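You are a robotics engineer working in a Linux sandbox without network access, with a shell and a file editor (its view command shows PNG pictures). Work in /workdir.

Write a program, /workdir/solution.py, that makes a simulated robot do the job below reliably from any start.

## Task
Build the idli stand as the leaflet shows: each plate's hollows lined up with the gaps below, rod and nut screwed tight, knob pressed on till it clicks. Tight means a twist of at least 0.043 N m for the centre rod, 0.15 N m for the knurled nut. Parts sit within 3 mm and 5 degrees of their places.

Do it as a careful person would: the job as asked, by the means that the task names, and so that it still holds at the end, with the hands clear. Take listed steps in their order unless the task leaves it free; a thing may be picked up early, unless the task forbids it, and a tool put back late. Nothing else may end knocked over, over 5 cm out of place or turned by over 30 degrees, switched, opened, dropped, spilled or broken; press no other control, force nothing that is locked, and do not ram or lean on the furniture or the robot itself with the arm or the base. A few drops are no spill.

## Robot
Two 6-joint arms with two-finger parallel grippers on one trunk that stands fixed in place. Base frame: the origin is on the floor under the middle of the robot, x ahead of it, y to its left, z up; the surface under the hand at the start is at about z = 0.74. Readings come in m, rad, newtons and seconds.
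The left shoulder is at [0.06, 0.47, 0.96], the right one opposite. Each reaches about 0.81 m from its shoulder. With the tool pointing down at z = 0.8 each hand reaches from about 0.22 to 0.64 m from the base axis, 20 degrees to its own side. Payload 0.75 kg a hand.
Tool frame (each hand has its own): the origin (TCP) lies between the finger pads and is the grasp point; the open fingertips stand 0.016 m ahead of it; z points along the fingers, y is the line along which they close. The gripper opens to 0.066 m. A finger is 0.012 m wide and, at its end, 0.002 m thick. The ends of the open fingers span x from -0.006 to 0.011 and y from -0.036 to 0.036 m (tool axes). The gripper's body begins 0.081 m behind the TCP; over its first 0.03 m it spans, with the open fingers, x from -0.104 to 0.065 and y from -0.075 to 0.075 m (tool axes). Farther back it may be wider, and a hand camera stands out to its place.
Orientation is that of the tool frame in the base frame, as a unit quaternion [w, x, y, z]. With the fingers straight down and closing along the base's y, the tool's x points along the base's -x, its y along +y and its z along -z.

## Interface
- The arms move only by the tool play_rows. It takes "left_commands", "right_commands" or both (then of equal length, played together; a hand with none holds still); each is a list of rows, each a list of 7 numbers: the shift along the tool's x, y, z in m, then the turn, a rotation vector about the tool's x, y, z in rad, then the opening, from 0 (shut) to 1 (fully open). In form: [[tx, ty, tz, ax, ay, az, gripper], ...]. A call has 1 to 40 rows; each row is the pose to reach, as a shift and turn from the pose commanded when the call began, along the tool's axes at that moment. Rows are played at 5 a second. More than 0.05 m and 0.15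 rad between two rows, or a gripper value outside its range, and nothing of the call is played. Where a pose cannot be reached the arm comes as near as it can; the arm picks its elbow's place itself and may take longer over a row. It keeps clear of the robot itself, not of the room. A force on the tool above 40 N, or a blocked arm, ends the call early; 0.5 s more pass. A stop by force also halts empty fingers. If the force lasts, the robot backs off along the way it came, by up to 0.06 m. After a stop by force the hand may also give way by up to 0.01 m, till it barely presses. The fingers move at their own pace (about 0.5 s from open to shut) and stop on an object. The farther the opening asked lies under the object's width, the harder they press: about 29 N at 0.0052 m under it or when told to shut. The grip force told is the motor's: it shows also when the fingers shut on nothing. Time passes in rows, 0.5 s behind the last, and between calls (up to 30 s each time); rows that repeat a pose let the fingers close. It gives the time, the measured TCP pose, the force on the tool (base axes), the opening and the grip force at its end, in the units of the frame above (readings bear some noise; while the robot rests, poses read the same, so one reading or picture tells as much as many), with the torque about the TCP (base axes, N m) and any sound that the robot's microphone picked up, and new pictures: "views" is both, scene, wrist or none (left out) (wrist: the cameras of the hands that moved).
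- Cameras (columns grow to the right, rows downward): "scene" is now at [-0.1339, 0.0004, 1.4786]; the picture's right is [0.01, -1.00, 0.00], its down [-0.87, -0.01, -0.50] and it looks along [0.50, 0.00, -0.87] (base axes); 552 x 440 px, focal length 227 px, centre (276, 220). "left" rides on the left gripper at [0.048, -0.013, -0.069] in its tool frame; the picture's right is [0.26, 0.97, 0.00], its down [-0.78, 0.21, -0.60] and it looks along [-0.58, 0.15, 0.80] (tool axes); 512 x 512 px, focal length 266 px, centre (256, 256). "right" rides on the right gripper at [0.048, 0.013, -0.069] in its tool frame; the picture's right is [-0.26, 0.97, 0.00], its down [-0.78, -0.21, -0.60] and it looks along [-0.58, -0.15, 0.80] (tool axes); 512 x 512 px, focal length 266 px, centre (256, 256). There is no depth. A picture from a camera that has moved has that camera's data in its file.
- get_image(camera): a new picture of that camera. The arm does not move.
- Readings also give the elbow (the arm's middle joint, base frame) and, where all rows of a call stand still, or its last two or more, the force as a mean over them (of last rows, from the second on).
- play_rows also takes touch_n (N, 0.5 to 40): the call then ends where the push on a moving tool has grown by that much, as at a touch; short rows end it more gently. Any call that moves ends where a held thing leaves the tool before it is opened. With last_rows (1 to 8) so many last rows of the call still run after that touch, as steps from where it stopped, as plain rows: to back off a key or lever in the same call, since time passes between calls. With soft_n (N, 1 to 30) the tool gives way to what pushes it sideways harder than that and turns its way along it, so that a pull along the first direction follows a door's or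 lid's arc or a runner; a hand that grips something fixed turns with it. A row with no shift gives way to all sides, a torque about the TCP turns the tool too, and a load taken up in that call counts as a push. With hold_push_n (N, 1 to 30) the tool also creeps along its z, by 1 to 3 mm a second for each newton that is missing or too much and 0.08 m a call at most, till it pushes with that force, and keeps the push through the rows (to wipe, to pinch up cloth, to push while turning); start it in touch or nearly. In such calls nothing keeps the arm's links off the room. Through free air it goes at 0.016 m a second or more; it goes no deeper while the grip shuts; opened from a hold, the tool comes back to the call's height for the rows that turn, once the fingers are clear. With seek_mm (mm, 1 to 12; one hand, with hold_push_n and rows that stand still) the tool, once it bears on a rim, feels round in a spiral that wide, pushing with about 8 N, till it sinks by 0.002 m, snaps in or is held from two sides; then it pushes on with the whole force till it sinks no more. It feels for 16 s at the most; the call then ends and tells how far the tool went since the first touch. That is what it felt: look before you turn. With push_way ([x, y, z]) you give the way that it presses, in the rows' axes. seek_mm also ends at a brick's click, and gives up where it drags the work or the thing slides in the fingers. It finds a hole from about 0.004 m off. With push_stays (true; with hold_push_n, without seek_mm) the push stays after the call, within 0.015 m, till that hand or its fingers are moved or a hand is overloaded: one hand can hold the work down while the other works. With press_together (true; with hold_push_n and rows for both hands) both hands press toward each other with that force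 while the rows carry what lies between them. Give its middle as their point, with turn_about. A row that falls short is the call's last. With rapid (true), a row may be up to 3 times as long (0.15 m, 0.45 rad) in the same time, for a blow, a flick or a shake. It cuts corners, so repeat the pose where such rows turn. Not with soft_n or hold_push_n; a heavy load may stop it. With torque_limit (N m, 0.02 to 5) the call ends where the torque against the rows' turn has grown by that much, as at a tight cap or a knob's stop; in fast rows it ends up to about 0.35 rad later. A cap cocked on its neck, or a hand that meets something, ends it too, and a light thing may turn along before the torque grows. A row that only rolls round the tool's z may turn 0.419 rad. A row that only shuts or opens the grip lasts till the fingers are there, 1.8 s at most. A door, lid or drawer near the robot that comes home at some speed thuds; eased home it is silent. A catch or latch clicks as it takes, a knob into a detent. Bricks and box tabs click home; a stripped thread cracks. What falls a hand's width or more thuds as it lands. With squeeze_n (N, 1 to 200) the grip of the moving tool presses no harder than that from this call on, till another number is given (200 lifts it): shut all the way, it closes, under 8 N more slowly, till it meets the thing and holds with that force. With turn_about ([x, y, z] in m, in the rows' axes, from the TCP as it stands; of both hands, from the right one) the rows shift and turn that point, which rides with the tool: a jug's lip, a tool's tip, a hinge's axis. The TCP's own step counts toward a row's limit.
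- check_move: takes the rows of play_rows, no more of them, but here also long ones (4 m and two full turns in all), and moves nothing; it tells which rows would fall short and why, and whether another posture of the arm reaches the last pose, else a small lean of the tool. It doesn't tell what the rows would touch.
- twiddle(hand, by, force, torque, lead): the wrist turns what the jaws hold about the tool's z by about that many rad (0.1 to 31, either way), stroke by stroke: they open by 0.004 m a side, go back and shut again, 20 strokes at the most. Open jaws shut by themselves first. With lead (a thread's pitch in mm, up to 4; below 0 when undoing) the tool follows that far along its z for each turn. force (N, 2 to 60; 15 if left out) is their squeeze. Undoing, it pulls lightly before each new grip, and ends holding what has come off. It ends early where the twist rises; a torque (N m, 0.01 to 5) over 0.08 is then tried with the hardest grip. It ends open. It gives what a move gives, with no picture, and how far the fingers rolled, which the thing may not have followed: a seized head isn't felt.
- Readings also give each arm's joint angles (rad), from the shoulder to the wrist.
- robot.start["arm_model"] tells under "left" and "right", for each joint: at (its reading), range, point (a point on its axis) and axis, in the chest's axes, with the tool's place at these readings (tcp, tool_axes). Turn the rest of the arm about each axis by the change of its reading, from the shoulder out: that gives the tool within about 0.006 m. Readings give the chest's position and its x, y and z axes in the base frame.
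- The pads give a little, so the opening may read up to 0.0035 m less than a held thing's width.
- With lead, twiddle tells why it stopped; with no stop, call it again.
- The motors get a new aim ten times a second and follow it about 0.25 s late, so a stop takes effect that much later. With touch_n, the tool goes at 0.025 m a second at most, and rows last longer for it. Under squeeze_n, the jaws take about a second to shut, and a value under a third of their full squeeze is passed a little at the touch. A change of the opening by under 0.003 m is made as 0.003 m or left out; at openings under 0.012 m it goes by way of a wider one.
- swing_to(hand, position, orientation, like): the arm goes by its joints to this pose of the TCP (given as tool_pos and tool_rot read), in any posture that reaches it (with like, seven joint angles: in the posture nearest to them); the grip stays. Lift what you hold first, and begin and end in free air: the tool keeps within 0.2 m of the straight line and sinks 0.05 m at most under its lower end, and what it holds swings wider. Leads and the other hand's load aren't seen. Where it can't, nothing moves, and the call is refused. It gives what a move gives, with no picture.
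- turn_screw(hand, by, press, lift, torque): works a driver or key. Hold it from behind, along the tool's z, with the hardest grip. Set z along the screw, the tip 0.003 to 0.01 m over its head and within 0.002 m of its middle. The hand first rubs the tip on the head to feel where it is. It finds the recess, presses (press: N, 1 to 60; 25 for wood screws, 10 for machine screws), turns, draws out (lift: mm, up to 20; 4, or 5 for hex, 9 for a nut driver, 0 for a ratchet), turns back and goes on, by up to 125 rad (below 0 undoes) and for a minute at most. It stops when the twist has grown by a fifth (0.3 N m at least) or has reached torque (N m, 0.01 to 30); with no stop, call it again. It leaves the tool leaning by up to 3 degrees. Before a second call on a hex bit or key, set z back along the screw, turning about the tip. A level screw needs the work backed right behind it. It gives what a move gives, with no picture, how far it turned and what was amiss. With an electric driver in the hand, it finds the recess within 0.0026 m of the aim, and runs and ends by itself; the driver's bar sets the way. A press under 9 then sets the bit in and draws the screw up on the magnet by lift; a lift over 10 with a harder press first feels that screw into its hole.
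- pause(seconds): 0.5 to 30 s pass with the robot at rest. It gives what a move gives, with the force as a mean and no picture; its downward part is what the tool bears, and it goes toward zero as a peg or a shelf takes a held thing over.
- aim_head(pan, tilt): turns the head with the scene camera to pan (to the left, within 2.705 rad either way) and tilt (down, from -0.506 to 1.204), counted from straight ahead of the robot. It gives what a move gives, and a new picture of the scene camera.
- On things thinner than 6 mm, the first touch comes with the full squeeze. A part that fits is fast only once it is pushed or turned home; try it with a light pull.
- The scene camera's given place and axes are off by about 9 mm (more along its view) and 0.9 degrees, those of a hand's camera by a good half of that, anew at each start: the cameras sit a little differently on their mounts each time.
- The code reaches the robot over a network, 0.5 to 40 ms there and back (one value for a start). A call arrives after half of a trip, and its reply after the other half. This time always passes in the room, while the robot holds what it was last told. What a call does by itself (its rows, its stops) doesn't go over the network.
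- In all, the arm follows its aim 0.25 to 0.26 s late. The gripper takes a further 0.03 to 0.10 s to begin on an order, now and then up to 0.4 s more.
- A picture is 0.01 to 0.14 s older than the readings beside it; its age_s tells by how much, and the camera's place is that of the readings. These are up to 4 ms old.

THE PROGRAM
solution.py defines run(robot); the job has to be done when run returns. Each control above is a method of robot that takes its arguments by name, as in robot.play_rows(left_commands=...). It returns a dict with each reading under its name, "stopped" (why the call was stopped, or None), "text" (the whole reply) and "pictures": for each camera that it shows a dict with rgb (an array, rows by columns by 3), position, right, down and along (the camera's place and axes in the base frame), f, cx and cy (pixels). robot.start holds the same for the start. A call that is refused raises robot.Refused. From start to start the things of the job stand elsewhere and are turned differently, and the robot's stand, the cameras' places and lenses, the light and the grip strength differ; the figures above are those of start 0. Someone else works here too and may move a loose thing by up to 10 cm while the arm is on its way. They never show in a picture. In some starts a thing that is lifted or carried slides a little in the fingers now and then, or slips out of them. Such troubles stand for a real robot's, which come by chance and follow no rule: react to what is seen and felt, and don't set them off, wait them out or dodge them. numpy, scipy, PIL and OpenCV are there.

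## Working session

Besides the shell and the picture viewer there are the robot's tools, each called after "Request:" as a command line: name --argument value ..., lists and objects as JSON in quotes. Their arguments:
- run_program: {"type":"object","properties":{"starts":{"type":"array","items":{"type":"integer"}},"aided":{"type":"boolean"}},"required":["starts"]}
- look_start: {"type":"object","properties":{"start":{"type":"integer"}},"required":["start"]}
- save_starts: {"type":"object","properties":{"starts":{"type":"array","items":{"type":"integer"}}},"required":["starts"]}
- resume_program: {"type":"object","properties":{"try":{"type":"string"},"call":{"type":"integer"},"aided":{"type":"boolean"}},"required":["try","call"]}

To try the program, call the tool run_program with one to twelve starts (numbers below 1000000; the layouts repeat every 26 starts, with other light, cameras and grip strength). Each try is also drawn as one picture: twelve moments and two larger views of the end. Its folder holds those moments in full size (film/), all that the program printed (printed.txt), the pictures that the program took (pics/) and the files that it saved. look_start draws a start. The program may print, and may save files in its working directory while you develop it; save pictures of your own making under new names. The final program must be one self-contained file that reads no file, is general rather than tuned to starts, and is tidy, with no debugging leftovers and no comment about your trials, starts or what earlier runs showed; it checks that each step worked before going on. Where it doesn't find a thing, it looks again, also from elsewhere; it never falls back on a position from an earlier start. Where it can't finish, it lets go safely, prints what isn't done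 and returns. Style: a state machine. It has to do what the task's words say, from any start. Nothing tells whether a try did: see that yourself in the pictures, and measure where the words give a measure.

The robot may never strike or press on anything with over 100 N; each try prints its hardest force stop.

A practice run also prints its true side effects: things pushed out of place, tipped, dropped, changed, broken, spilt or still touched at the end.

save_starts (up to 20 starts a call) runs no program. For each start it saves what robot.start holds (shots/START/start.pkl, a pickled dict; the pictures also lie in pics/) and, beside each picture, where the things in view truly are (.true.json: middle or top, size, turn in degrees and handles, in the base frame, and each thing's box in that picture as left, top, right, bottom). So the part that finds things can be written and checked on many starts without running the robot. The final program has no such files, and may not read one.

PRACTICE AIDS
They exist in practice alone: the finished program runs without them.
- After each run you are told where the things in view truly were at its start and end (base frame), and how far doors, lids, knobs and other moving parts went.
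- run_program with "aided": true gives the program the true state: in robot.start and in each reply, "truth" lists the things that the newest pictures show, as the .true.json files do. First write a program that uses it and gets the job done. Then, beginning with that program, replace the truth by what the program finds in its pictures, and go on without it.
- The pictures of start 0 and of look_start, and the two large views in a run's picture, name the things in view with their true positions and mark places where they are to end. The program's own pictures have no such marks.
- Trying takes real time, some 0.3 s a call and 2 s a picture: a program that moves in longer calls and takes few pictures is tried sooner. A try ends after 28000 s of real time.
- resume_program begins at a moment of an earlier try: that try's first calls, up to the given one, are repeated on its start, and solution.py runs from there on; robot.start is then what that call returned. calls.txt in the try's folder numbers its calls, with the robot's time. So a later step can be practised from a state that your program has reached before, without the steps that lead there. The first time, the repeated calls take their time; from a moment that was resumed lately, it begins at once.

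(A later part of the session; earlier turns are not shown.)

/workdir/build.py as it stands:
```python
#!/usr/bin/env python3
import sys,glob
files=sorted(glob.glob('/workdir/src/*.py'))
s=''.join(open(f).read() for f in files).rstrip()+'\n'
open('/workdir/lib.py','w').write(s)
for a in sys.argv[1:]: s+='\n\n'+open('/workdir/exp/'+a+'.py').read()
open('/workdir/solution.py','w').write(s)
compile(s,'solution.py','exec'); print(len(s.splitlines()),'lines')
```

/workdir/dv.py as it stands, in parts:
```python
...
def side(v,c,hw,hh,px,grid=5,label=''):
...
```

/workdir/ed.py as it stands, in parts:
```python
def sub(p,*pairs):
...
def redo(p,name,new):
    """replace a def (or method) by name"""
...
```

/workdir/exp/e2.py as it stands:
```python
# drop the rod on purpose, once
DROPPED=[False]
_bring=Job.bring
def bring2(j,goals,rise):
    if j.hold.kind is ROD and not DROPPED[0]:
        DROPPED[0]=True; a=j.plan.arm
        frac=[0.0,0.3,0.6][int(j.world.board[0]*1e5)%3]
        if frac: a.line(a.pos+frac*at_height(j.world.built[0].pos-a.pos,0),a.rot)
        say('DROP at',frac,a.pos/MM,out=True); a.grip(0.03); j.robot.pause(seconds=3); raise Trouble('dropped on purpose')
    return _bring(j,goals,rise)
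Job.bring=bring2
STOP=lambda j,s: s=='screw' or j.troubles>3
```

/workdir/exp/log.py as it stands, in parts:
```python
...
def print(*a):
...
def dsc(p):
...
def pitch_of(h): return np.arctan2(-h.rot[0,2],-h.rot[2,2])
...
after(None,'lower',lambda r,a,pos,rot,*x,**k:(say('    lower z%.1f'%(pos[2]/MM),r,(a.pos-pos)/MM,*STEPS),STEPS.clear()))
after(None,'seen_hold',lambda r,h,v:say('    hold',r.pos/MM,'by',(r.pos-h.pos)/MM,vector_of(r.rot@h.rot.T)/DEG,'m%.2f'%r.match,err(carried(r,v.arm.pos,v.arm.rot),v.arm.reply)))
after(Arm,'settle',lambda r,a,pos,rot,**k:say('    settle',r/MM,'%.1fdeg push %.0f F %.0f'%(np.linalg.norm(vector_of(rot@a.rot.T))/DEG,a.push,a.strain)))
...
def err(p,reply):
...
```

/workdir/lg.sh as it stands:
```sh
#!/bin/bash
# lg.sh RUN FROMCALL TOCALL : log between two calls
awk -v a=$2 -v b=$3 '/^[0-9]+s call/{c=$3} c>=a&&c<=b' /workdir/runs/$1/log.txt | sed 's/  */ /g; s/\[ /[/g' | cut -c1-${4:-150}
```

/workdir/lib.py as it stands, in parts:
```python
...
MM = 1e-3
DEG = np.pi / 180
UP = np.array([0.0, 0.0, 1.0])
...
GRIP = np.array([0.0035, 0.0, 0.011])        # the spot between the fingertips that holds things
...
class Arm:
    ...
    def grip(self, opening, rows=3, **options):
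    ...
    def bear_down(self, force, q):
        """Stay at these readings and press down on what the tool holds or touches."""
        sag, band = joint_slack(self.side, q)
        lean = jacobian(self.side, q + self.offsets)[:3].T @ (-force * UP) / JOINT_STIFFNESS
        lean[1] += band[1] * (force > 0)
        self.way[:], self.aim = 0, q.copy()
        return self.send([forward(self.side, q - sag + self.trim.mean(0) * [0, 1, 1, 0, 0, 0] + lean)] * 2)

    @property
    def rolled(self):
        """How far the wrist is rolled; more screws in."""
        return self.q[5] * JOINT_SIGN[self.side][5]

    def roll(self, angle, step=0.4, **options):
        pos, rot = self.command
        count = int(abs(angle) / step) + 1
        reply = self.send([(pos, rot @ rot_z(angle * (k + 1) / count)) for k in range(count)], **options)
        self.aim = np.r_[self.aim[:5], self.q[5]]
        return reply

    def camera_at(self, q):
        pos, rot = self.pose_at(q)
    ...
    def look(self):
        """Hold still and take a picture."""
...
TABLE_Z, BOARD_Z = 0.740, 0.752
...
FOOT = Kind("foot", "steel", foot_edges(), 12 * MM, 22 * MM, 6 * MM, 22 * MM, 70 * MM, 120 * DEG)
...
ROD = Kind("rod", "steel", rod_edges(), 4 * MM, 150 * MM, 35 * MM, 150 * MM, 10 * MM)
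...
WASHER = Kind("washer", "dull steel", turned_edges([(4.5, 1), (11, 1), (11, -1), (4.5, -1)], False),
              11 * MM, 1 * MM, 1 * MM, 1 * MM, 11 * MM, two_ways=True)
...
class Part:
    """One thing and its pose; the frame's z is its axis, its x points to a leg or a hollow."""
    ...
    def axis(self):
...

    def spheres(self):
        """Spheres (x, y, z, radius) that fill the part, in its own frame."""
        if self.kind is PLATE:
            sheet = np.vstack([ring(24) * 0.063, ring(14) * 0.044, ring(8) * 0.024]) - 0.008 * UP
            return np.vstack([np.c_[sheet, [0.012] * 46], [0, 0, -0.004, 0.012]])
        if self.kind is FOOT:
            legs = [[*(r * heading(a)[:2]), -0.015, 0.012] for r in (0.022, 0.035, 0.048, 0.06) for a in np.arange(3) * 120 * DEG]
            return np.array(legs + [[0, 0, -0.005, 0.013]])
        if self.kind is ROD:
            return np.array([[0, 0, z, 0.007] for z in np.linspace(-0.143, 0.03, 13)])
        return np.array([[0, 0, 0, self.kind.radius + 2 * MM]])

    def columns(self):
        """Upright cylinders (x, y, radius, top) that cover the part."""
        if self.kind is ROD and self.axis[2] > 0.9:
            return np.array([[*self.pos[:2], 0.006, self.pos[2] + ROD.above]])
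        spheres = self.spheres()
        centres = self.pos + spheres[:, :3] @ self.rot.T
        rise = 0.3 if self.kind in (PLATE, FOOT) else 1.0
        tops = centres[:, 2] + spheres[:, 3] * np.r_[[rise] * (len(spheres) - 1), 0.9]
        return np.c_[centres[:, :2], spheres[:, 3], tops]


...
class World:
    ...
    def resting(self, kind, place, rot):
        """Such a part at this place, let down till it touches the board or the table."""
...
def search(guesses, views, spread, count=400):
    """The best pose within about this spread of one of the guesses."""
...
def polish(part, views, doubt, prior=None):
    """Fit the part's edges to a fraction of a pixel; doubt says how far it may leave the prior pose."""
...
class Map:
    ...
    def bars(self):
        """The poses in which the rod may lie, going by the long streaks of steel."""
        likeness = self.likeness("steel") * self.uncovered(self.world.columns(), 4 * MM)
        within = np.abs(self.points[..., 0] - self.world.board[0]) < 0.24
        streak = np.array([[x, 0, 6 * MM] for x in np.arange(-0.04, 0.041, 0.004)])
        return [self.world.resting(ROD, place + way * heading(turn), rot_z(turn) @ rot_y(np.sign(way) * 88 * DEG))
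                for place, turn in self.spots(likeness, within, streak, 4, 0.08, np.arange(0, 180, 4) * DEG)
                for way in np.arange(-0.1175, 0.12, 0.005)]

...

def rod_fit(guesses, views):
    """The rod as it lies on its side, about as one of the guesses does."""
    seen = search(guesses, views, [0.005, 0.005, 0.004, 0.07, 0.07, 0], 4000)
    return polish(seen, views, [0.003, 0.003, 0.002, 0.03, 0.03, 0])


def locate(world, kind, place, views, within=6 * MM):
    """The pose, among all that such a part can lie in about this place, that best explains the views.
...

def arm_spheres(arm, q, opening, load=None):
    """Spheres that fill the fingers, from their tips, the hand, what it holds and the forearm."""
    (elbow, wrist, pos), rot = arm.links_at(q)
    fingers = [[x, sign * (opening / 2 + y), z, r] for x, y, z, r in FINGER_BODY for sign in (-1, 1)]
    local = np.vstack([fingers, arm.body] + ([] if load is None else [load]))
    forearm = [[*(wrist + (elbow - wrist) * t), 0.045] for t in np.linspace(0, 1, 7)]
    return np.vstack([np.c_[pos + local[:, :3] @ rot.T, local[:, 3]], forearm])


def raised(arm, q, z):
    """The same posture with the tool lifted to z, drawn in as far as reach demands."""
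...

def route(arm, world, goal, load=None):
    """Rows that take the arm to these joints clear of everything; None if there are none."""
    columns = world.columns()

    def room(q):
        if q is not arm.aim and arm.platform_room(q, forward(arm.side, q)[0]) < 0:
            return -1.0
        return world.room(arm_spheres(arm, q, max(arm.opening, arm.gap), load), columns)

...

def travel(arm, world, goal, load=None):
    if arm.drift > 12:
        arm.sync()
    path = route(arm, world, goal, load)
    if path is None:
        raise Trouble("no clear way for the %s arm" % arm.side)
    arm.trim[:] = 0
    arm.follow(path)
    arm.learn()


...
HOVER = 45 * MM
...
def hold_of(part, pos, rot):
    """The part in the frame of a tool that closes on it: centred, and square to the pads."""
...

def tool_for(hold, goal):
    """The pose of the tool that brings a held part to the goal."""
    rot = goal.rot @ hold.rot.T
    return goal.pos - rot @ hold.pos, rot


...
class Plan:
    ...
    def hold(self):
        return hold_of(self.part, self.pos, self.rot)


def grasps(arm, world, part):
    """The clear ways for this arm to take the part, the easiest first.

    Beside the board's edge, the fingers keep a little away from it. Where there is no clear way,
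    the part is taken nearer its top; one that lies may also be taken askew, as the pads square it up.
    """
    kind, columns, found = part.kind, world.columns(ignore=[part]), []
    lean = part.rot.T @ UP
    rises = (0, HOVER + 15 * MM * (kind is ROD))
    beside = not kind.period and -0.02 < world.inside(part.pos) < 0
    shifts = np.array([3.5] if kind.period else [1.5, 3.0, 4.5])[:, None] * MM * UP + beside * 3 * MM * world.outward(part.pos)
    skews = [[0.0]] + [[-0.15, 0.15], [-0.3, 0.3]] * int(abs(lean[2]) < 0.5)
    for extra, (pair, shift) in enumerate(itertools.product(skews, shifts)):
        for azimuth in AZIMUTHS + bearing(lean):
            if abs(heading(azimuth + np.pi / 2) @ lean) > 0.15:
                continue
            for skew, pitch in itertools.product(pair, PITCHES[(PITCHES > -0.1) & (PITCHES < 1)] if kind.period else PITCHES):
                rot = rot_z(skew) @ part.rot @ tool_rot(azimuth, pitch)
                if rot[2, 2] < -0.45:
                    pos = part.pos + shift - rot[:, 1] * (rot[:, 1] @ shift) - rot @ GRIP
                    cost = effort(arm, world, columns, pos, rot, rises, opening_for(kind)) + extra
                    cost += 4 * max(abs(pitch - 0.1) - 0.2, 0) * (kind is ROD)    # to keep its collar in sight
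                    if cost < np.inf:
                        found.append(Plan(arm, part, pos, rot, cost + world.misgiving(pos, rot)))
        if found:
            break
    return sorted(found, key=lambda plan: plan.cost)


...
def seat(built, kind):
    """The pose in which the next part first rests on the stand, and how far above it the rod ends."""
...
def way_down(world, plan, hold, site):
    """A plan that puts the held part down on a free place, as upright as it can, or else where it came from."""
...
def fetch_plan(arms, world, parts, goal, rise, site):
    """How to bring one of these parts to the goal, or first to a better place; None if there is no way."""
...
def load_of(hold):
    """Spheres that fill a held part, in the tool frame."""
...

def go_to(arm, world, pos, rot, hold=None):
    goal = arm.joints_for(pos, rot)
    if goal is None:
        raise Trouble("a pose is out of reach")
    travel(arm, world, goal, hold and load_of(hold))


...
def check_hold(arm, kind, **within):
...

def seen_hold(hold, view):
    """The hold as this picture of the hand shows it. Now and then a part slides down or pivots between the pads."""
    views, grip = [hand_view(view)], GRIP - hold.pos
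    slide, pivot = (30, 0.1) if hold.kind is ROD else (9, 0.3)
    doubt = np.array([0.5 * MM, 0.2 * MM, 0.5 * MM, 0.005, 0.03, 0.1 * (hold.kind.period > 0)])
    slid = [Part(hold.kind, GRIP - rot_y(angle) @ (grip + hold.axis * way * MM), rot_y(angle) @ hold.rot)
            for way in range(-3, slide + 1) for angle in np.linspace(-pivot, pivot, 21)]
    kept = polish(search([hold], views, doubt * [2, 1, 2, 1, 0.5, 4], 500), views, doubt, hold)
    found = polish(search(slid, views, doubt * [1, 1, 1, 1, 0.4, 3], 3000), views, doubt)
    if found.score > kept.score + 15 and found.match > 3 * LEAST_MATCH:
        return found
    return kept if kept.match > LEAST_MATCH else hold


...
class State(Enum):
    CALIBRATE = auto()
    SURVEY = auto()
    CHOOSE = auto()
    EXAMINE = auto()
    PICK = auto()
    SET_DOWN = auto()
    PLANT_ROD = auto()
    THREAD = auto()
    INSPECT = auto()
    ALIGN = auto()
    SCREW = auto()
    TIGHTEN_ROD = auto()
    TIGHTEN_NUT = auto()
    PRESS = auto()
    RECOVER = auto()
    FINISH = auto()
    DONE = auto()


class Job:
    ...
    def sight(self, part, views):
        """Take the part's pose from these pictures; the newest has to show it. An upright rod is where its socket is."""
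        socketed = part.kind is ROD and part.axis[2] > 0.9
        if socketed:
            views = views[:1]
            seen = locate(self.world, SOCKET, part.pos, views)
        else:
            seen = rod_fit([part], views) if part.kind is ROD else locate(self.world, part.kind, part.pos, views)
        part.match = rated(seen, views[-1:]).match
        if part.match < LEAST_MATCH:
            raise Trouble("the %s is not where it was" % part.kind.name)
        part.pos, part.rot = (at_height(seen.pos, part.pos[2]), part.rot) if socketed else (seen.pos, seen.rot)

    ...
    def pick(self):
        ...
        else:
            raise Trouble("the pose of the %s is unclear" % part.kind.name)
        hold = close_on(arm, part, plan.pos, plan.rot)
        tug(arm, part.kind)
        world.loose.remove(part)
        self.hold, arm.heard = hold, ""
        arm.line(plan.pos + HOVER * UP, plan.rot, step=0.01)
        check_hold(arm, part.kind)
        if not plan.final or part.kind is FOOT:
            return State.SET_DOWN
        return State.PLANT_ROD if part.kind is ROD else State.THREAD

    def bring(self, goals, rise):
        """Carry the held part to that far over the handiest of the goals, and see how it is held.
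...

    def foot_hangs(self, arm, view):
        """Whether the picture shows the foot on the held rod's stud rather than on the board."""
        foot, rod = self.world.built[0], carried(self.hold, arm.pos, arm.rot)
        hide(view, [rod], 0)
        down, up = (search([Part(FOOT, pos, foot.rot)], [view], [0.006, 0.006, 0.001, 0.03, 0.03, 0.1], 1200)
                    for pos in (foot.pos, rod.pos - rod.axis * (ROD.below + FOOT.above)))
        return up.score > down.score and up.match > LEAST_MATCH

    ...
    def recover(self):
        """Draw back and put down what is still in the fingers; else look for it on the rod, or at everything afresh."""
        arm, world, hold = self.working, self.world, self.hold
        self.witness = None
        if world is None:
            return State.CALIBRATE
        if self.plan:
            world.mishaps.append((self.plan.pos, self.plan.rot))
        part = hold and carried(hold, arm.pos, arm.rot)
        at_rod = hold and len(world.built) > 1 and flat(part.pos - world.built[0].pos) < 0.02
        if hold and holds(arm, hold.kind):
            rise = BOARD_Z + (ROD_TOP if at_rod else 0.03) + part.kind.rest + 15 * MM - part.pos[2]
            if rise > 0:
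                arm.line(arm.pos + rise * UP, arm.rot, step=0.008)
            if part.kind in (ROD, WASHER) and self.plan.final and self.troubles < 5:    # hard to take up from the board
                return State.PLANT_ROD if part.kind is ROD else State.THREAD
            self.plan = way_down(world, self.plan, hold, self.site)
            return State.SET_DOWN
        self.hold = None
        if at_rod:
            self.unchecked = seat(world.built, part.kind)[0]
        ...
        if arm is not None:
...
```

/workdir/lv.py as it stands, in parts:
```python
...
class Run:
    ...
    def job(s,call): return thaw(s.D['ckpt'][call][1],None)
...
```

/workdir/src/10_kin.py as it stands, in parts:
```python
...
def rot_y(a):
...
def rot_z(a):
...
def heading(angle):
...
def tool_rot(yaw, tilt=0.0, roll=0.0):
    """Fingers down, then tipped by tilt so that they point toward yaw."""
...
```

```bash
cd /workdir; for s in 57:101 60:94 62:175 53:260; do echo == $s; ./lg.sh 058_start${s%:*} ${s#*:} 999 190 | grep -v -E "^ pic|found (plate|sleeve|nut|knob|washer)|settle|travel miss" | head -42; done
```

```text
== 57:101
273s call 101 RECOVER built 1
276s call 103 SURVEY built 1
 found rod [462.3 -45.4 762.8] y9 t91@-72 m0.61
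358s call 140 CHOOSE built 1
 plan right rod [462.3 -45.4 762.8] y9 t91@-72 m0.61 pitch 0.91 cost 4.1 
358s call 140 PICK built 1
 stand foot [415.2 69.9 773.8] y50 m0.79 ERR [-1.1 -0.7] dy0 tt0 z[0.752, 0.78] mis0.0
 saw rod [464.1 -44.6 758.3] y-64 t94@-72 m0.43 ERR [25.1 -67.6] tt103 z[0.743, 0.807]
 saw rod [462.4 -46.7 761.2] y-80 t97@-72 m0.52 ERR [23.4 -69.7] tt103 z[0.743, 0.807]
 grip 0 z768.4 F[6.3 3.6 3.2] Tz0.15 gap6.5 fg32.8
 tug z786.0 push -3
420s call 155 PLANT_ROD built 1
 hold [3. 0. 11.3] by [0. 0. 0.] [0. 0. 0.] m0.00 ERR [14.4 -39.9] tt30 z[0.819, 0.991]
 !! c158 b1 PLANT_ROD: the stand is not where it was
429s call 158 RECOVER built 1
429s call 158 PLANT_ROD built 1
 hold [3. 0. 11.3] by [0. 0. 0.] [0. 0. 0.] m0.00 ERR [14.2 -40.5] tt30 z[0.823, 0.994]
 !! c160 b1 PLANT_ROD: the stand is not where it was
434s call 160 RECOVER built 1
434s call 160 PLANT_ROD built 1
 hold [3. 0. 11.3] by [0. 0. 0.] [0. 0. 0.] m0.00 ERR [14.3 -40.7] tt30 z[0.823, 0.994]
 !! c162 b1 PLANT_ROD: the stand is not where it was
438s call 162 RECOVER built 1
END built 1 calls 162 pics 51 clock 438 cpu 157 mem 266
== 60:94
247s call 94 RECOVER built 1
249s call 96 SURVEY built 1
 found rod [552.6 50.5 759.4] y154 t91@40 m0.63
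333s call 133 CHOOSE built 1
 plan right rod [552.6 50.5 759.4] y154 t91@40 m0.63 pitch 2.34 cost 9.9 aside rod [539.1 -373.2 757. ] y-60 t94@120 m0.00
333s call 133 PICK built 1
 saw rod [554.3 50.9 755. ] y79 t82@40 m0.76 ERR [42.3 36.9] tt92 z[0.742, 0.775]
 saw rod [554.8 49.3 758.1] y91 t77@38 m0.44 ERR [42.8 35.3] tt92 z[0.742, 0.775]
 grip 0 z770.3 F[-9. -9.6 4.3] Tz0.05 gap6.9 fg24.1
 tug z781.8 push -4
392s call 146 SET_DOWN built 1
 hold [4.5 -0. 12.4] by [0. 0. 0.] [0. 0. 0.] m0.00 ERR [-20.2 -51.1] tt107 z[0.773, 0.855]
 lower z768.1 False [-0.1 -0. 2.9] 928:-8/-5 782:-9/-4 772:-2/1 771:2/9
 grip 23 z771.4 F[-5.9 -2. -0.6] Tz0.09 gap23.1 fg0.1
410s call 154 CHOOSE built 1
 plan right rod [538.9 -373.2 757. ] y70 t94@-110 m0.00 pitch 1.04 cost 7.9 
410s call 154 PICK built 1
 stand foot [418.5 -122.9 773.8] y0 m0.96 ERR [-3.3 -0.6] dy0 tt0 z[0.752, 0.78] mis0.0
 saw rod [542.7 -363.9 749.3] y-127 t87@-110 m0.82 ERR [-17.3 -43.9] tt92 z[0.742, 0.776]
 saw rod [541.2 -367.2 746.1] y86 t93@-110 m0.23 ERR [-18.8 -47.2] tt92 z[0.742, 0.776]
427s call 161 CHOOSE built 1
 !! c161 b1 CHOOSE: there is no way to bring the rod
427s call 161 RECOVER built 1
437s call 163 SURVEY built 1
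 found rod [536. -371.8 762.3] y-19 t90@-112 m0.61
520s call 199 CHOOSE built 1
 plan right rod [536. -371.8 762.3] y-19 t90@-112 m0.61 pitch 0.91 cost 6.8 
520s call 199 PICK built 1
 stand foot [418.5 -123.1 773.9] y0 m0.94 ERR [-3.3 -0.8] dy0 tt0 z[0.752, 0.78] mis0.0
 saw rod [534.6 -383.9 756.1] y14 t84@-111 m0.69 ERR [-25.4 -63.9] tt92 z[0.742, 0.776]
 saw rod [534.2 -384.7 753.3] y8 t85@-111 m0.31 ERR [-25.8 -64.7] tt92 z[0.742, 0.776]
 grip 0 z767.0 F[1.1 0. 10.1] Tz0.17 gap7.3 fg24.3
 tug z782.5 push -5
591s call 219 PLANT_ROD built 1
 hold [-0.1 -0. 16.1] by [0. 0. 0.] [0. 0. 0.] m0.00 ERR [-4.9 5.2] tt7 z[0.809, 0.997]
 !! c222 b1 PLANT_ROD: the stand is not where it was
600s call 222 RECOVER built 1
600s call 222 PLANT_ROD built 1
 hold [-0.1 -0. 16.1] by [0. 0. 0.] [0. 0. 0.] m0.00 ERR [-5.2 4.3] tt7 z[0.809, 0.996]
 !! c224 b1 PLANT_ROD: the stand is not where it was
604s call 224 RECOVER built 1
END built 1 calls 224 pics 71 clock 604 cpu 223 mem 266
== 62:175
447s call 175 RECOVER built 1
449s call 177 SURVEY built 1
 found rod [461.4 71. 761. ] y-49 t98@-48 m0.54
533s call 214 CHOOSE built 1
 plan left rod [461.4 71. 761. ] y-49 t98@-48 m0.54 pitch 1.69 cost 6.7 
533s call 214 PICK built 1
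 stand foot [395.7 105.5 773.8] y70 m0.94 ERR [2.3 1.2] dy-0 tt0 z[0.752, 0.78] mis0.0
 saw rod [461.5 73.3 758. ] y-72 t95@-47 m0.79 ERR [39.5 -39.7] tt99 z[0.744, 0.793]
 saw rod [465.5 68.9 750. ] y-32 t94@-48 m0.82 ERR [43.5 -44.1] tt99 z[0.744, 0.793]
582s call 222 CHOOSE built 1
 !! c222 b1 CHOOSE: there is no way to bring the rod
582s call 222 RECOVER built 1
590s call 224 SURVEY built 1
 found rod [461.6 70.7 762. ] y-48 t98@-48 m0.52
674s call 260 CHOOSE built 1
 plan left rod [461.6 70.7 762. ] y-48 t98@-48 m0.52 pitch 1.69 cost 6.6 
674s call 260 PICK built 1
 stand foot [395.8 105.8 773.8] y70 m0.88 ERR [2.5 1.5] dy0 tt0 z[0.752, 0.78] mis0.0
 saw rod [469.9 64.1 757.7] y-131 t90@-48 m0.73 ERR [47.9 -48.9] tt99 z[0.744, 0.793]
 saw rod [470.2 64.4 747.5] y17 t92@-48 m0.74 ERR [48.2 -48.6] tt99 z[0.744, 0.793]
722s call 268 CHOOSE built 1
 !! c268 b1 CHOOSE: there is no way to bring the rod
722s call 268 RECOVER built 1
730s call 270 SURVEY built 1
 found rod [460.9 70.9 762. ] y-59 t98@-48 m0.52
816s call 306 CHOOSE built 1
 plan left rod [460.9 70.9 762. ] y-59 t98@-48 m0.52 pitch 1.69 cost 7.7 
816s call 306 PICK built 1
 stand foot [396. 105.4 773.8] y70 m0.90 ERR [2.6 1.1] dy0 tt0 z[0.752, 0.78] mis0.0
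 saw rod [458.2 76.5 757.7] y-121 t91@-48 m0.80 ERR [36.2 -36.5] tt99 z[0.744, 0.793]
 saw rod [466.9 66.4 757.6] y-30 t95@-48 m0.69 ERR [44.9 -46.6] tt99 z[0.744, 0.793]
 saw rod [471.6 61.8 759.1] y27 t91@-48 m0.69 ERR [49.6 -51.2] tt99 z[0.744, 0.793]
 grip 0 z771.2 F[4.2 -3.9 4.7] Tz0.00 gap7.0 fg25.3
 tug z790.0 push -0
883s call 321 PLANT_ROD built 1
 hold [2.2 0. 12.2] by [0. 0. 0.] [0. 0. 0.] m0.00 ERR [-10.3 -15.4] tt17 z[0.81, 0.994]
 !! c324 b1 PLANT_ROD: the stand is not where it was
892s call 324 RECOVER built 1
END built 1 calls 324 pics 97 clock 892 cpu 335 mem 269
== 53:260
689s call 260 RECOVER built 1
692s call 262 SURVEY built 1
 found rod [350.7 -3.6 763. ] y165 t89@-76 m0.54
776s call 299 CHOOSE built 1
 plan right rod [350.7 -3.6 763. ] y165 t89@-76 m0.54 pitch 1.04 cost 4.6 
776s call 299 PICK built 1
 stand foot [436.3 94.1 774. ] y79 m0.93 ERR [-1.9 1.3] dy1 tt0 z[0.752, 0.78] mis0.0
 saw rod [349.4 -0.4 753.3] y-129 t94@-76 m0.79 ERR [12.4 -52.4] tt92 z[0.742, 0.775]
 saw rod [348.8 -2.5 756.9] y-47 t93@-76 m0.67 ERR [11.8 -54.5] tt92 z[0.742, 0.775]
 grip 0 z768.3 F[-0.8 -1.2 10.4] Tz0.23 gap6.7 fg25.0
 tug z783.8 push -4
838s call 314 PLANT_ROD built 1
 hold [1.6 0. 13.5] by [-0. 0. 0.] [-0. -0.2 0. ] m0.62 ERR [-1.4 0.2] tt0 z[0.822, 1.008]
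 !! c317 b1 PLANT_ROD: the stand is not where it was
846s call 317 RECOVER built 1
846s call 317 PLANT_ROD built 1
 hold [1.6 0. 13.5] by [-0. 0. 0.] [-0. -0.2 0. ] m0.55 ERR [-1.6 0.3] tt0 z[0.823, 1.008]
 !! c319 b1 PLANT_ROD: the stand is not where it was
851s call 319 RECOVER built 1
851s call 319 PLANT_ROD built 1
 hold [1.6 0. 13.5] by [-0. -0. 0.] [-0. -0.2 0. ] m0.67 ERR [-1.4 0. ] tt0 z[0.823, 1.008]
 !! c321 b1 PLANT_ROD: the stand is not where it was
856s call 321 RECOVER built 1
END built 1 calls 321 pics 105 clock 856 cpu 255 mem 268
```

```bash
cd /workdir && cat > /tmp/p.py <<'EOF'
from ed import *
sub('35','''    def spheres(self):''','''    @property
    def fallen(self):
        """Whether this is the rod, lying on its side."""
        return self.kind is ROD and self.axis[2] < 0.9

    def spheres(self):''','''        if self.kind is ROD and self.axis[2] > 0.9:''','''        if self.kind is ROD and not self.fallen:''')
sub('38','''        return [self.world.resting(ROD, place + way * heading(turn), rot_z(turn) @ rot_y(np.sign(way) * 88 * DEG))''',
'''        return [self.world.resting(ROD, place + way * heading(turn), rot_z(turn) @ rot_y(np.sign(way) * 92 * DEG))''')
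redo('38','rod_fit','''
def rod_fit(guesses, views):
    """The rod as it lies on its side, about as one of the guesses does, or else higher up on something."""
    low = search(guesses, views, [0.005, 0.005, 0, 0.1, 0.1, 0], 4000)
    high = search([Part(ROD, low.pos + 15 * MM * UP, low.rot)], views, [0.008, 0.008, 0.007, 0.2, 0.2, 0], 1500)
    return polish(high if high.score > 1.2 * low.score + 3 else low, views, [0.003, 0.003, 0.4 * MM, 0.03, 0.03, 0])
''')
sub('45','''def tool_for(hold, goal):''','''def hanging(hold):
    """The hold once the rod has swung down between the pads of a tool that leans a little."""
    rot = tool_rot(0, 0.3).T
    return Part(ROD, GRIP + rot @ hold.rot.T @ (hold.pos - GRIP) * [1, 0, 1], rot)


def tool_for(hold, goal):''',
'''        return hold_of(self.part, self.pos, self.rot)
''','''        hold = hold_of(self.part, self.pos, self.rot)
        return hanging(hold) if self.part.fallen and self.final else hold
''','''* (kind is ROD)    # to keep its collar in sight''','''* (kind is ROD and not part.fallen)    # to keep its collar in sight''')
sub('50','''def seen_hold(hold, view):''','''def seen_hold(hold, view, swing=0.0):''',
'''            for way in range(-3, slide + 1) for angle in np.linspace(-pivot, pivot, 21)]''',
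'''            for way in range(-3, slide + 1) for angle in np.linspace(-pivot, pivot, 21) * (1 + swing / pivot)]''')
sub('60','''    PLANT_ROD = auto()''','''    HANG_ROD = auto()
    PLANT_ROD = auto()''','''part.kind is ROD and part.axis[2] > 0.9''','''part.kind is ROD and not part.fallen''',
'''        return State.PLANT_ROD if part.kind is ROD else State.THREAD

    def bring''','''        return State.HANG_ROD if part.fallen else State.PLANT_ROD if part.kind is ROD else State.THREAD

    def bring''',
'''    def foot_hangs(self''','''    def hang_rod(self):
        """Loosen the grip on a rod that was taken up lying, till it has swung down."""
        arm, world, hold = self.plan.arm, self.world, hanging(self.hold)
        pos, rot = tool_for(hold, self.plan.goal)
        travel(arm, world, raised(arm, arm.aim, BOARD_Z + 0.2))
        go_to(arm, world, pos + HOVER * UP, rot, self.hold, hold)
        for squeeze in (8, 4, 200):
            arm.grip(0, rows=10, squeeze_n=squeeze)
        check_hold(arm, ROD)
        self.hold = seen_hold(hold, arm.look(), swing=0.2)
        return State.PLANT_ROD

    def foot_hangs(self''')
sub('50','''def go_to(arm, world, pos, rot, hold=None):''','''def go_to(arm, world, pos, rot, *holds):''',
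'''    travel(arm, world, goal, hold and load_of(hold))''','''    travel(arm, world, goal, [sphere for hold in holds for sphere in load_of(hold)])''')
sub('40','''def arm_spheres(arm, q, opening, load=None):''','''def arm_spheres(arm, q, opening, load=()):''',
'''np.vstack([fingers, arm.body] + ([] if load is None else [load]))''','''np.vstack([fingers, arm.body, *load])''',
'''def route(arm, world, goal, load=None):''','''def route(arm, world, goal, load=()):''',
'''def travel(arm, world, goal, load=None):''','''def travel(arm, world, goal, load=()):''')
EOF
python3 - < /tmp/p.py; grep -n "def tool_rot" -A8 src/10_kin.py; ./build.py; cat > /tmp/t.py <<'EOF'
from lv import *
for run,c in (('058_start57',140),('058_start60',133),('058_start62',214),('058_start53',299)):
    R=Run(run); j=R.job(c); w=j.world
    rod=[p for p in w.loose if p.kind is ROD][0]; rod.pos[2]=.757
    goal,rise=seat(w.built,ROD)
    p=fetch_plan(j.arms,w,[rod],goal,rise,j.site)
    print(run,p and (p.arm.side,p.final,'%.1f'%p.cost,'tilt %.2f'%np.arccos(-p.rot[2,2]),p.hold.pos/MM,pitch_of(p.hold),pitch_of(hold_of(rod,p.pos,p.rot))))
    E=[e for e in R.E if e['call']>c and e['state']=='pick']
    V=[R[e['n']] for e in E[:3]]
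    V=[v for v in V if v.job.plan.part.kind is ROD][-2:]
    for vs in (V[:1],V):
        r=rod_fit([rod],vs); print('    ',dsc(r),err(r,dict(truth=vs[-1].e['truth'])) if 0 else '')
EOF
OMP_NUM_THREADS=1 python3 - < /tmp/t.py
```

```text
55:def tool_rot(yaw, tilt=0.0, roll=0.0):
56-    """Fingers down, then tipped by tilt so that they point toward yaw."""
57-    return rot_z(yaw) @ rot_y(np.pi - tilt) @ rot_z(roll)
58-
59-
60-# -------------------------------------------------------------- kinematics
61-
62-SHOULDER = {"left": np.array([0.06, 0.47, 0.96]), "right": np.array([0.06, -0.47, 0.96])}
63-JOINT_SIGN = {"left": np.array([-1.0, 1, 1, -1, 1, -1]), "right": np.ones(6)}
2195 lines
058_start57 ('left', True, '0.5', 'tilt 0.50', array([ 2.06,  0.  , 11.43]), np.float64(0.3), np.float64(2.08))
     rod [464.1  -44.21 757.  ] y-40 t94@-72 m0.46 
     rod [463.93 -42.92 757.  ] y-27 t93@-72 m0.41 
058_start60 ('right', True, '3.5', 'tilt 0.75', array([ 2.06,  0.  , 11.41]), np.float64(0.3), np.float64(2.34))
     rod [558.24  51.8  757.  ] y82 t80@39 m0.58 
     rod [556.27  54.29 769.74] y-140 t113@34 m0.24 
058_start62 ('left', True, '0.7', 'tilt 0.10', array([ 2.02,  0.  , 11.23]), np.float64(0.3), np.float64(1.8200000000000003))
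     rod [461.45  73.28 757.  ] y-94 t92@-48 m0.80 
     rod [465.11  68.59 756.99] y-2 t92@-48 m0.76 
058_start53 ('left', True, '0.7', 'tilt 0.00', array([ 2.07,  0.  , 11.46]), np.float64(0.3), np.float64(1.5600000000000003))
     rod [348.63  -0.59 757.  ] y-58 t96@-76 m0.75 
     rod [348.52  -2.86 757.  ] y1 t93@-77 m0.76 
```

```bash
cd /workdir && cat > /tmp/p.py <<'EOF'
from ed import *
sub('60','''        if not plan.final or part.kind is FOOT:
            return State.SET_DOWN
        return State.HANG_ROD if part.fallen else State.PLANT_ROD if part.kind is ROD else State.THREAD
''','''        return self.delivery()

    def delivery(self):
        """The state that takes the held part to its goal."""
        part = self.plan.part
        if not self.plan.final or part.kind is FOOT:
            return State.SET_DOWN
        return State.HANG_ROD if part.fallen else State.PLANT_ROD if part.kind is ROD else State.THREAD
''','''            if part.kind in (ROD, WASHER) and self.plan.final and self.troubles < 5:    # hard to take up from the board
                return State.PLANT_ROD if part.kind is ROD else State.THREAD
            self.plan = way_down(world, self.plan, hold, self.site)
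            return State.SET_DOWN
''','''            if part.kind not in (ROD, WASHER) or self.troubles > 4:      # these two are hard to take up from the board
                self.plan = way_down(world, self.plan, hold, self.site)
            return self.delivery()
''')
EOF
python3 - < /tmp/p.py; sed -i 's/frac=\[0.0,0.3,0.6\]/frac=[0.45,0.3,0.6]/' exp/e2.py; sed -i 's/lambda r,h,v:say/lambda r,h,v,**k:say/' exp/log.py; ./build.py log e2
```

```text
2317 lines
```

Request:
run_program --starts '[57,60,62,56,61,65]' --aided true

```text
start 57: the program ran to its end; ended at 622 s after 235 calls; force stops 0; side effects: idli rod on the floor; picture: runs/059_start57/film.png
truly, at the start (base frame, m): three-legged stand foot middle [0.522, 0.0, 0.766], turned -90.0 degrees; idli plate middle [0.581, 0.35, 0.764], turned -80.0 degrees; spacer sleeve middle [0.34, 0.187, 0.759], turned 167.0 degrees; idli plate middle [0.409, 0.345, 0.764], turned -15.0 degrees; spacer sleeve middle [0.444, -0.112, 0.759], turned -3.0 degrees; idli plate middle [0.57, 0.175, 0.764], turned -50.0 degrees; spacer sleeve middle [0.354, -0.219, 0.759], turned -42.0 degrees; idli plate middle [0.631, -0.293, 0.764], turned 26.0 degrees; spacer sleeve middle [0.45, -0.182, 0.759], turned -5.0 degrees; idli plate middle [0.409, -0.345, 0.764], turned -65.0 degrees; spacer sleeve middle [0.407, -0.041, 0.759], turned -14.0 degrees; wide washer middle [0.495, -0.135, 0.763], turned -90.0 degrees; centre rod middle [0.395, 0.125, 0.845], turned -90.0 degrees; knurled nut middle [0.338, -0.009, 0.758], turned -13.0 degrees; black lifting knob middle [0.552, -0.125, 0.765], turned -114.0 degrees; green work board middle [0.495, 0.0, 0.755], turned -90.0 degrees
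truly, at the end (base frame, m): three-legged stand foot middle [0.369, 0.05, 0.766], turned -29.0 degrees; idli plate middle [0.581, 0.35, 0.764], turned -80.0 degrees; spacer sleeve middle [0.34, 0.187, 0.759], turned 167.0 degrees; idli plate middle [0.409, 0.345, 0.764], turned -15.0 degrees; idli plate middle [0.57, 0.175, 0.764], turned -50.0 degrees; spacer sleeve middle [0.354, -0.219, 0.759], turned -42.0 degrees; idli plate middle [0.631, -0.293, 0.764], turned 26.0 degrees; idli plate middle [0.409, -0.345, 0.764], turned -65.0 degrees; knurled nut middle [0.455, -0.239, 0.758], turned -41.0 degrees; black lifting knob middle [0.552, -0.125, 0.765], turned -114.0 degrees
DROP at 0.45 [385.6  93.5 956.3]
  !! c120 b1 PLANT_ROD: dropped on purpose
  !! c159 b1 CHOOSE: no rod is to be seen
  !! c197 b1 CHOOSE: no rod is to be seen
  !! c235 b1 CHOOSE: no rod is to be seen
END built 1 calls 235 pics 80 clock 622 cpu 263 mem 268

start 60: the program ran to its end; ended at 553 s after 212 calls; force stops 0; side effects: none; picture: runs/059_start60/film.png
truly, at the start (base frame, m): three-legged stand foot middle [0.466, -0.089, 0.766], turned -6.0 degrees; idli plate middle [0.625, 0.277, 0.764], turned -80.0 degrees; spacer sleeve middle [0.351, 0.11, 0.748], turned 90.0 degrees; idli plate middle [0.453, 0.271, 0.764], turned -15.0 degrees; spacer sleeve middle [0.547, 0.1, 0.759], turned -138.0 degrees; idli plate middle [0.634, -0.075, 0.764], turned 93.0 degrees; spacer sleeve middle [0.406, -0.004, 0.759], turned 66.0 degrees; idli plate middle [0.665, -0.459, 0.764], turned 23.0 degrees; spacer sleeve middle [0.699, -0.231, 0.759], turned 127.0 degrees; idli plate middle [0.428, -0.456, 0.764], turned -64.0 degrees; spacer sleeve middle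 [0.653, -0.21, 0.759], turned -53.0 degrees; wide washer middle [0.54, -0.209, 0.763], turned -90.0 degrees; centre rod middle [0.44, 0.051, 0.845], turned -90.0 degrees; knurled nut middle [0.646, -0.316, 0.758], turned 120.0 degrees; black lifting knob middle [0.482, -0.322, 0.765], turned 95.0 degrees; green work board middle [0.54, -0.074, 0.755], turned -90.0 degrees
truly, at the end (base frame, m): three-legged stand foot middle [0.414, -0.133, 0.766], turned -30.0 degrees; idli plate middle [0.625, 0.277, 0.764], turned -80.0 degrees; idli plate middle [0.453, 0.271, 0.764], turned -15.0 degrees; spacer sleeve middle [0.547, 0.1, 0.759], turned -138.0 degrees; idli plate middle [0.634, -0.075, 0.764], turned 93.0 degrees; idli plate middle [0.665, -0.459, 0.764], turned 23.0 degrees; idli plate middle [0.428, -0.456, 0.764], turned -64.0 degrees; spacer sleeve middle [0.653, -0.21, 0.759], turned -53.0 degrees; wide washer middle [0.54, -0.209, 0.763], turned -90.0 degrees; centre rod middle [0.471, 0.069, 0.759], turned -18.0 degrees; knurled nut middle [0.646, -0.316, 0.758], turned 120.0 degrees; black lifting knob middle [0.482, -0.322, 0.765], turned 95.0 degrees
DROP at 0.45 [427.8 -28.6 956. ]
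  !! c97 b1 PLANT_ROD: dropped on purpose
  !! c136 b1 CHOOSE: there is no way to bring the rod
  !! c174 b1 CHOOSE: there is no way to bring the rod
  !! c212 b1 CHOOSE: there is no way to bring the rod
END built 1 calls 212 pics 76 clock 553 cpu 243 mem 269

start 62: the program ran to its end; ended at 646 s after 283 calls; force stops 0; side effects: none; picture: runs/059_start62/film.png
truly, at the start (base frame, m): three-legged stand foot middle [0.483, 0.009, 0.766], turned 94.0 degrees; idli plate middle [0.519, 0.393, 0.764], turned -80.0 degrees; spacer sleeve middle [0.338, -0.004, 0.759], turned -112.0 degrees; idli plate middle [0.331, 0.479, 0.762], turned -103.0 degrees; spacer sleeve middle [0.267, 0.095, 0.759], turned 170.0 degrees; idli plate middle [0.508, 0.218, 0.764], turned -50.0 degrees; spacer sleeve middle [0.5, -0.11, 0.759], turned 24.0 degrees; idli plate middle [0.598, -0.269, 0.761], turned 69.0 degrees; spacer sleeve middle [0.347, 0.102, 0.759], turned -42.0 degrees; idli plate middle [0.328, -0.307, 0.764], turned 88.0 degrees; spacer sleeve middle [0.356, 0.031, 0.759], turned -112.0 degrees; wide washer middle [0.432, -0.092, 0.763], turned -90.0 degrees; centre rod middle [0.333, 0.169, 0.845], turned -90.0 degrees; knurled nut middle [0.368, -0.161, 0.758], turned -180.0 degrees; black lifting knob middle [0.586, 0.029, 0.765], turned -94.0 degrees; green work board middle [0.432, 0.043, 0.755], turned -90.0 degrees
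truly, at the end (base frame, m): three-legged stand foot middle [0.394, 0.116, 0.766], turned 159.0 degrees; idli plate middle [0.519, 0.393, 0.764], turned -80.0 degrees; spacer sleeve middle [0.338, -0.004, 0.759], turned -112.0 degrees; idli plate middle [0.331, 0.478, 0.762], turned -103.0 degrees; spacer sleeve middle [0.395, 0.364, 0.759], turned -155.0 degrees; idli plate middle [0.508, 0.218, 0.764], turned -50.0 degrees; idli plate middle [0.598, -0.269, 0.761], turned 69.0 degrees; spacer sleeve middle [0.393, 0.302, 0.759], turned -27.0 degrees; idli plate middle [0.328, -0.307, 0.764], turned 88.0 degrees; wide washer middle [0.432, -0.092, 0.763], turned -90.0 degrees; centre rod middle [0.389, 0.104, 0.872], turned -95.0 degrees; knurled nut middle [0.368, -0.161, 0.758], turned -180.0 degrees; black lifting knob middle [0.586, 0.029, 0.765], turned -94.0 degrees; green work board middle [0.432, 0.043, 0.755], turned -90.0 degrees
DROP at 0.3 [354.3 147.1 956.9]
  !! c183 b1 PLANT_ROD: dropped on purpose
END built 2 calls 283 pics 62 clock 646 cpu 195 mem 271

start 56: the program ran to its end; ended at 537 s after 224 calls; force stops 0; side effects: none; picture: runs/059_start56/film.png
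truly, at the start (base frame, m): three-legged stand foot middle [0.461, -0.009, 0.766], turned 92.0 degrees; idli plate middle [0.531, 0.35, 0.764], turned -80.0 degrees; spacer sleeve middle [0.328, 0.068, 0.759], turned -39.0 degrees; idli plate middle [0.339, 0.423, 0.762], turned -88.0 degrees; spacer sleeve middle [0.377, -0.085, 0.759], turned 107.0 degrees; idli plate middle [0.52, 0.175, 0.764], turned -50.0 degrees; spacer sleeve middle [0.261, -0.208, 0.747], turned -180.0 degrees; idli plate middle [0.58, -0.413, 0.764], turned 127.0 degrees; spacer sleeve middle [0.308, -0.171, 0.759], turned -11.0 degrees; idli plate middle [0.334, -0.368, 0.764], turned 23.0 degrees; spacer sleeve middle [0.337, -0.072, 0.759], turned 147.0 degrees; wide washer middle [0.445, -0.135, 0.763], turned -90.0 degrees; centre rod middle [0.345, 0.125, 0.845], turned -90.0 degrees; knurled nut middle [0.402, -0.15, 0.758], turned 87.0 degrees; black lifting knob middle [0.566, -0.071, 0.765], turned -50.0 degrees; green work board middle [0.445, 0.0, 0.755], turned -90.0 degrees
truly, at the end (base frame, m): three-legged stand foot middle [0.363, 0.069, 0.766], turned 119.0 degrees; idli plate middle [0.531, 0.35, 0.764], turned -80.0 degrees; idli plate middle [0.339, 0.422, 0.762], turned -88.0 degrees; spacer sleeve middle [0.377, -0.085, 0.759], turned 107.0 degrees; idli plate middle [0.52, 0.175, 0.764], turned -50.0 degrees; spacer sleeve middle [0.261, -0.208, 0.747], turned -180.0 degrees; idli plate middle [0.58, -0.413, 0.764], turned 127.0 degrees; spacer sleeve middle [0.308, -0.171, 0.759], turned -11.0 degrees; idli plate middle [0.334, -0.368, 0.764], turned 23.0 degrees; spacer sleeve middle [0.337, -0.072, 0.759], turned 147.0 degrees; wide washer middle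 [0.445, -0.135, 0.763], turned -90.0 degrees; centre rod middle [0.351, 0.063, 0.872], turned 174.0 degrees; knurled nut middle [0.402, -0.15, 0.758], turned 87.0 degrees; black lifting knob middle [0.566, -0.071, 0.765], turned -50.0 degrees; green work board middle [0.445, 0.0, 0.755], turned -90.0 degrees
DROP at 0.3 [339.2 106.2 957.2]
  !! c126 b1 PLANT_ROD: dropped on purpose
END built 2 calls 224 pics 56 clock 537 cpu 170 mem 267

start 61: the program ran to its end; ended at 654 s after 259 calls; force stops 0; side effects: none; picture: runs/059_start61/film.png
truly, at the start (base frame, m): three-legged stand foot middle [0.501, -0.016, 0.766], turned -100.0 degrees; idli plate middle [0.583, 0.364, 0.764], turned -80.0 degrees; spacer sleeve middle [0.642, 0.176, 0.759], turned 179.0 degrees; idli plate middle [0.393, 0.365, 0.764], turned -70.0 degrees; spacer sleeve middle [0.388, -0.016, 0.759], turned -44.0 degrees; idli plate middle [0.532, 0.179, 0.764], turned -2.0 degrees; spacer sleeve middle [0.428, 0.222, 0.759], turned 133.0 degrees; idli plate middle [0.648, -0.272, 0.763], turned -65.0 degrees; spacer sleeve middle [0.443, -0.133, 0.759], turned 149.0 degrees; idli plate middle [0.395, -0.398, 0.763], turned -71.0 degrees; spacer sleeve middle [0.31, -0.024, 0.747], turned -143.0 degrees; wide washer middle [0.499, -0.121, 0.763], turned -90.0 degrees; centre rod middle [0.398, 0.138, 0.845], turned -90.0 degrees; knurled nut middle [0.315, -0.189, 0.754], turned 89.0 degrees; black lifting knob middle [0.632, 0.009, 0.765], turned -96.0 degrees; green work board middle [0.499, 0.014, 0.755], turned -90.0 degrees
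truly, at the end (base frame, m): three-legged stand foot middle [0.37, 0.068, 0.766], turned -29.0 degrees; idli plate middle [0.583, 0.364, 0.764], turned -80.0 degrees; spacer sleeve middle [0.642, 0.176, 0.759], turned 179.0 degrees; idli plate middle [0.393, 0.365, 0.764], turned -70.0 degrees; spacer sleeve middle [0.388, -0.016, 0.759], turned -44.0 degrees; idli plate middle [0.532, 0.179, 0.764], turned -2.0 degrees; idli plate middle [0.649, -0.272, 0.763], turned -65.0 degrees; spacer sleeve middle [0.443, -0.133, 0.759], turned 149.0 degrees; idli plate middle [0.395, -0.398, 0.762], turned -71.0 degrees; spacer sleeve middle [0.479, -0.266, 0.759], turned -111.0 degrees; wide washer middle [0.499, -0.121, 0.763], turned -90.0 degrees; centre rod middle [0.376, 0.079, 0.872], turned -65.0 degrees; knurled nut middle [0.315, -0.189, 0.754], turned 89.0 degrees; black lifting knob middle [0.632, 0.009, 0.765], turned -96.0 degrees; green work board middle [0.499, 0.014, 0.755], turned -90.0 degrees
  !! c84 b0 PICK: the foot is not where it was
DROP at 0.3 [385.9 118.5 957.3]
  !! c167 b1 PLANT_ROD: dropped on purpose
END built 2 calls 259 pics 73 clock 654 cpu 197 mem 269

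start 65: the program ran to its end; ended at 576 s after 211 calls; force stops 0; side effects: none; picture: runs/059_start65/film.png
truly, at the start (base frame, m): three-legged stand foot middle [0.571, 0.066, 0.766], turned 177.0 degrees; idli plate middle [0.581, 0.45, 0.764], turned -80.0 degrees; spacer sleeve middle [0.311, 0.16, 0.747], turned 148.0 degrees; idli plate middle [0.409, 0.445, 0.764], turned -15.0 degrees; spacer sleeve middle [0.329, 0.269, 0.759], turned -44.0 degrees; idli plate middle [0.57, 0.275, 0.764], turned -50.0 degrees; spacer sleeve middle [0.342, 0.219, 0.759], turned 90.0 degrees; idli plate middle [0.661, -0.245, 0.761], turned 78.0 degrees; spacer sleeve middle [0.455, -0.086, 0.759], turned -71.0 degrees; idli plate middle [0.444, -0.287, 0.764], turned 27.0 degrees; spacer sleeve middle [0.45, -0.027, 0.759], turned 146.0 degrees; wide washer middle [0.495, -0.035, 0.763], turned -90.0 degrees; centre rod middle [0.395, 0.225, 0.845], turned -90.0 degrees; knurled nut middle [0.339, -0.055, 0.758], turned 169.0 degrees; black lifting knob middle [0.338, 0.08, 0.765], turned 75.0 degrees; green work board middle [0.495, 0.1, 0.755], turned -90.0 degrees
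truly, at the end (base frame, m): three-legged stand foot middle [0.434, 0.126, 0.766], turned -109.0 degrees; idli plate middle [0.581, 0.45, 0.764], turned -80.0 degrees; idli plate middle [0.409, 0.445, 0.764], turned -15.0 degrees; spacer sleeve middle [0.329, 0.269, 0.759], turned -44.0 degrees; idli plate middle [0.57, 0.275, 0.764], turned -50.0 degrees; idli plate middle [0.662, -0.245, 0.761], turned 78.0 degrees; idli plate middle [0.444, -0.287, 0.764], turned 27.0 degrees; centre rod middle [0.419, 0.173, 0.845], turned -91.0 degrees; knurled nut middle [0.339, -0.055, 0.758], turned 169.0 degrees; black lifting knob middle [0.338, 0.08, 0.765], turned 75.0 degrees
DROP at 0.45 [426.1 176.4 957.6]
  !! c96 b1 PLANT_ROD: dropped on purpose
  !! c135 b1 CHOOSE: there is no way to bring the rod
  !! c173 b1 CHOOSE: no rod is to be seen
  !! c211 b1 CHOOSE: no rod is to be seen
END built 1 calls 211 pics 76 clock 576 cpu 244 mem 268
```

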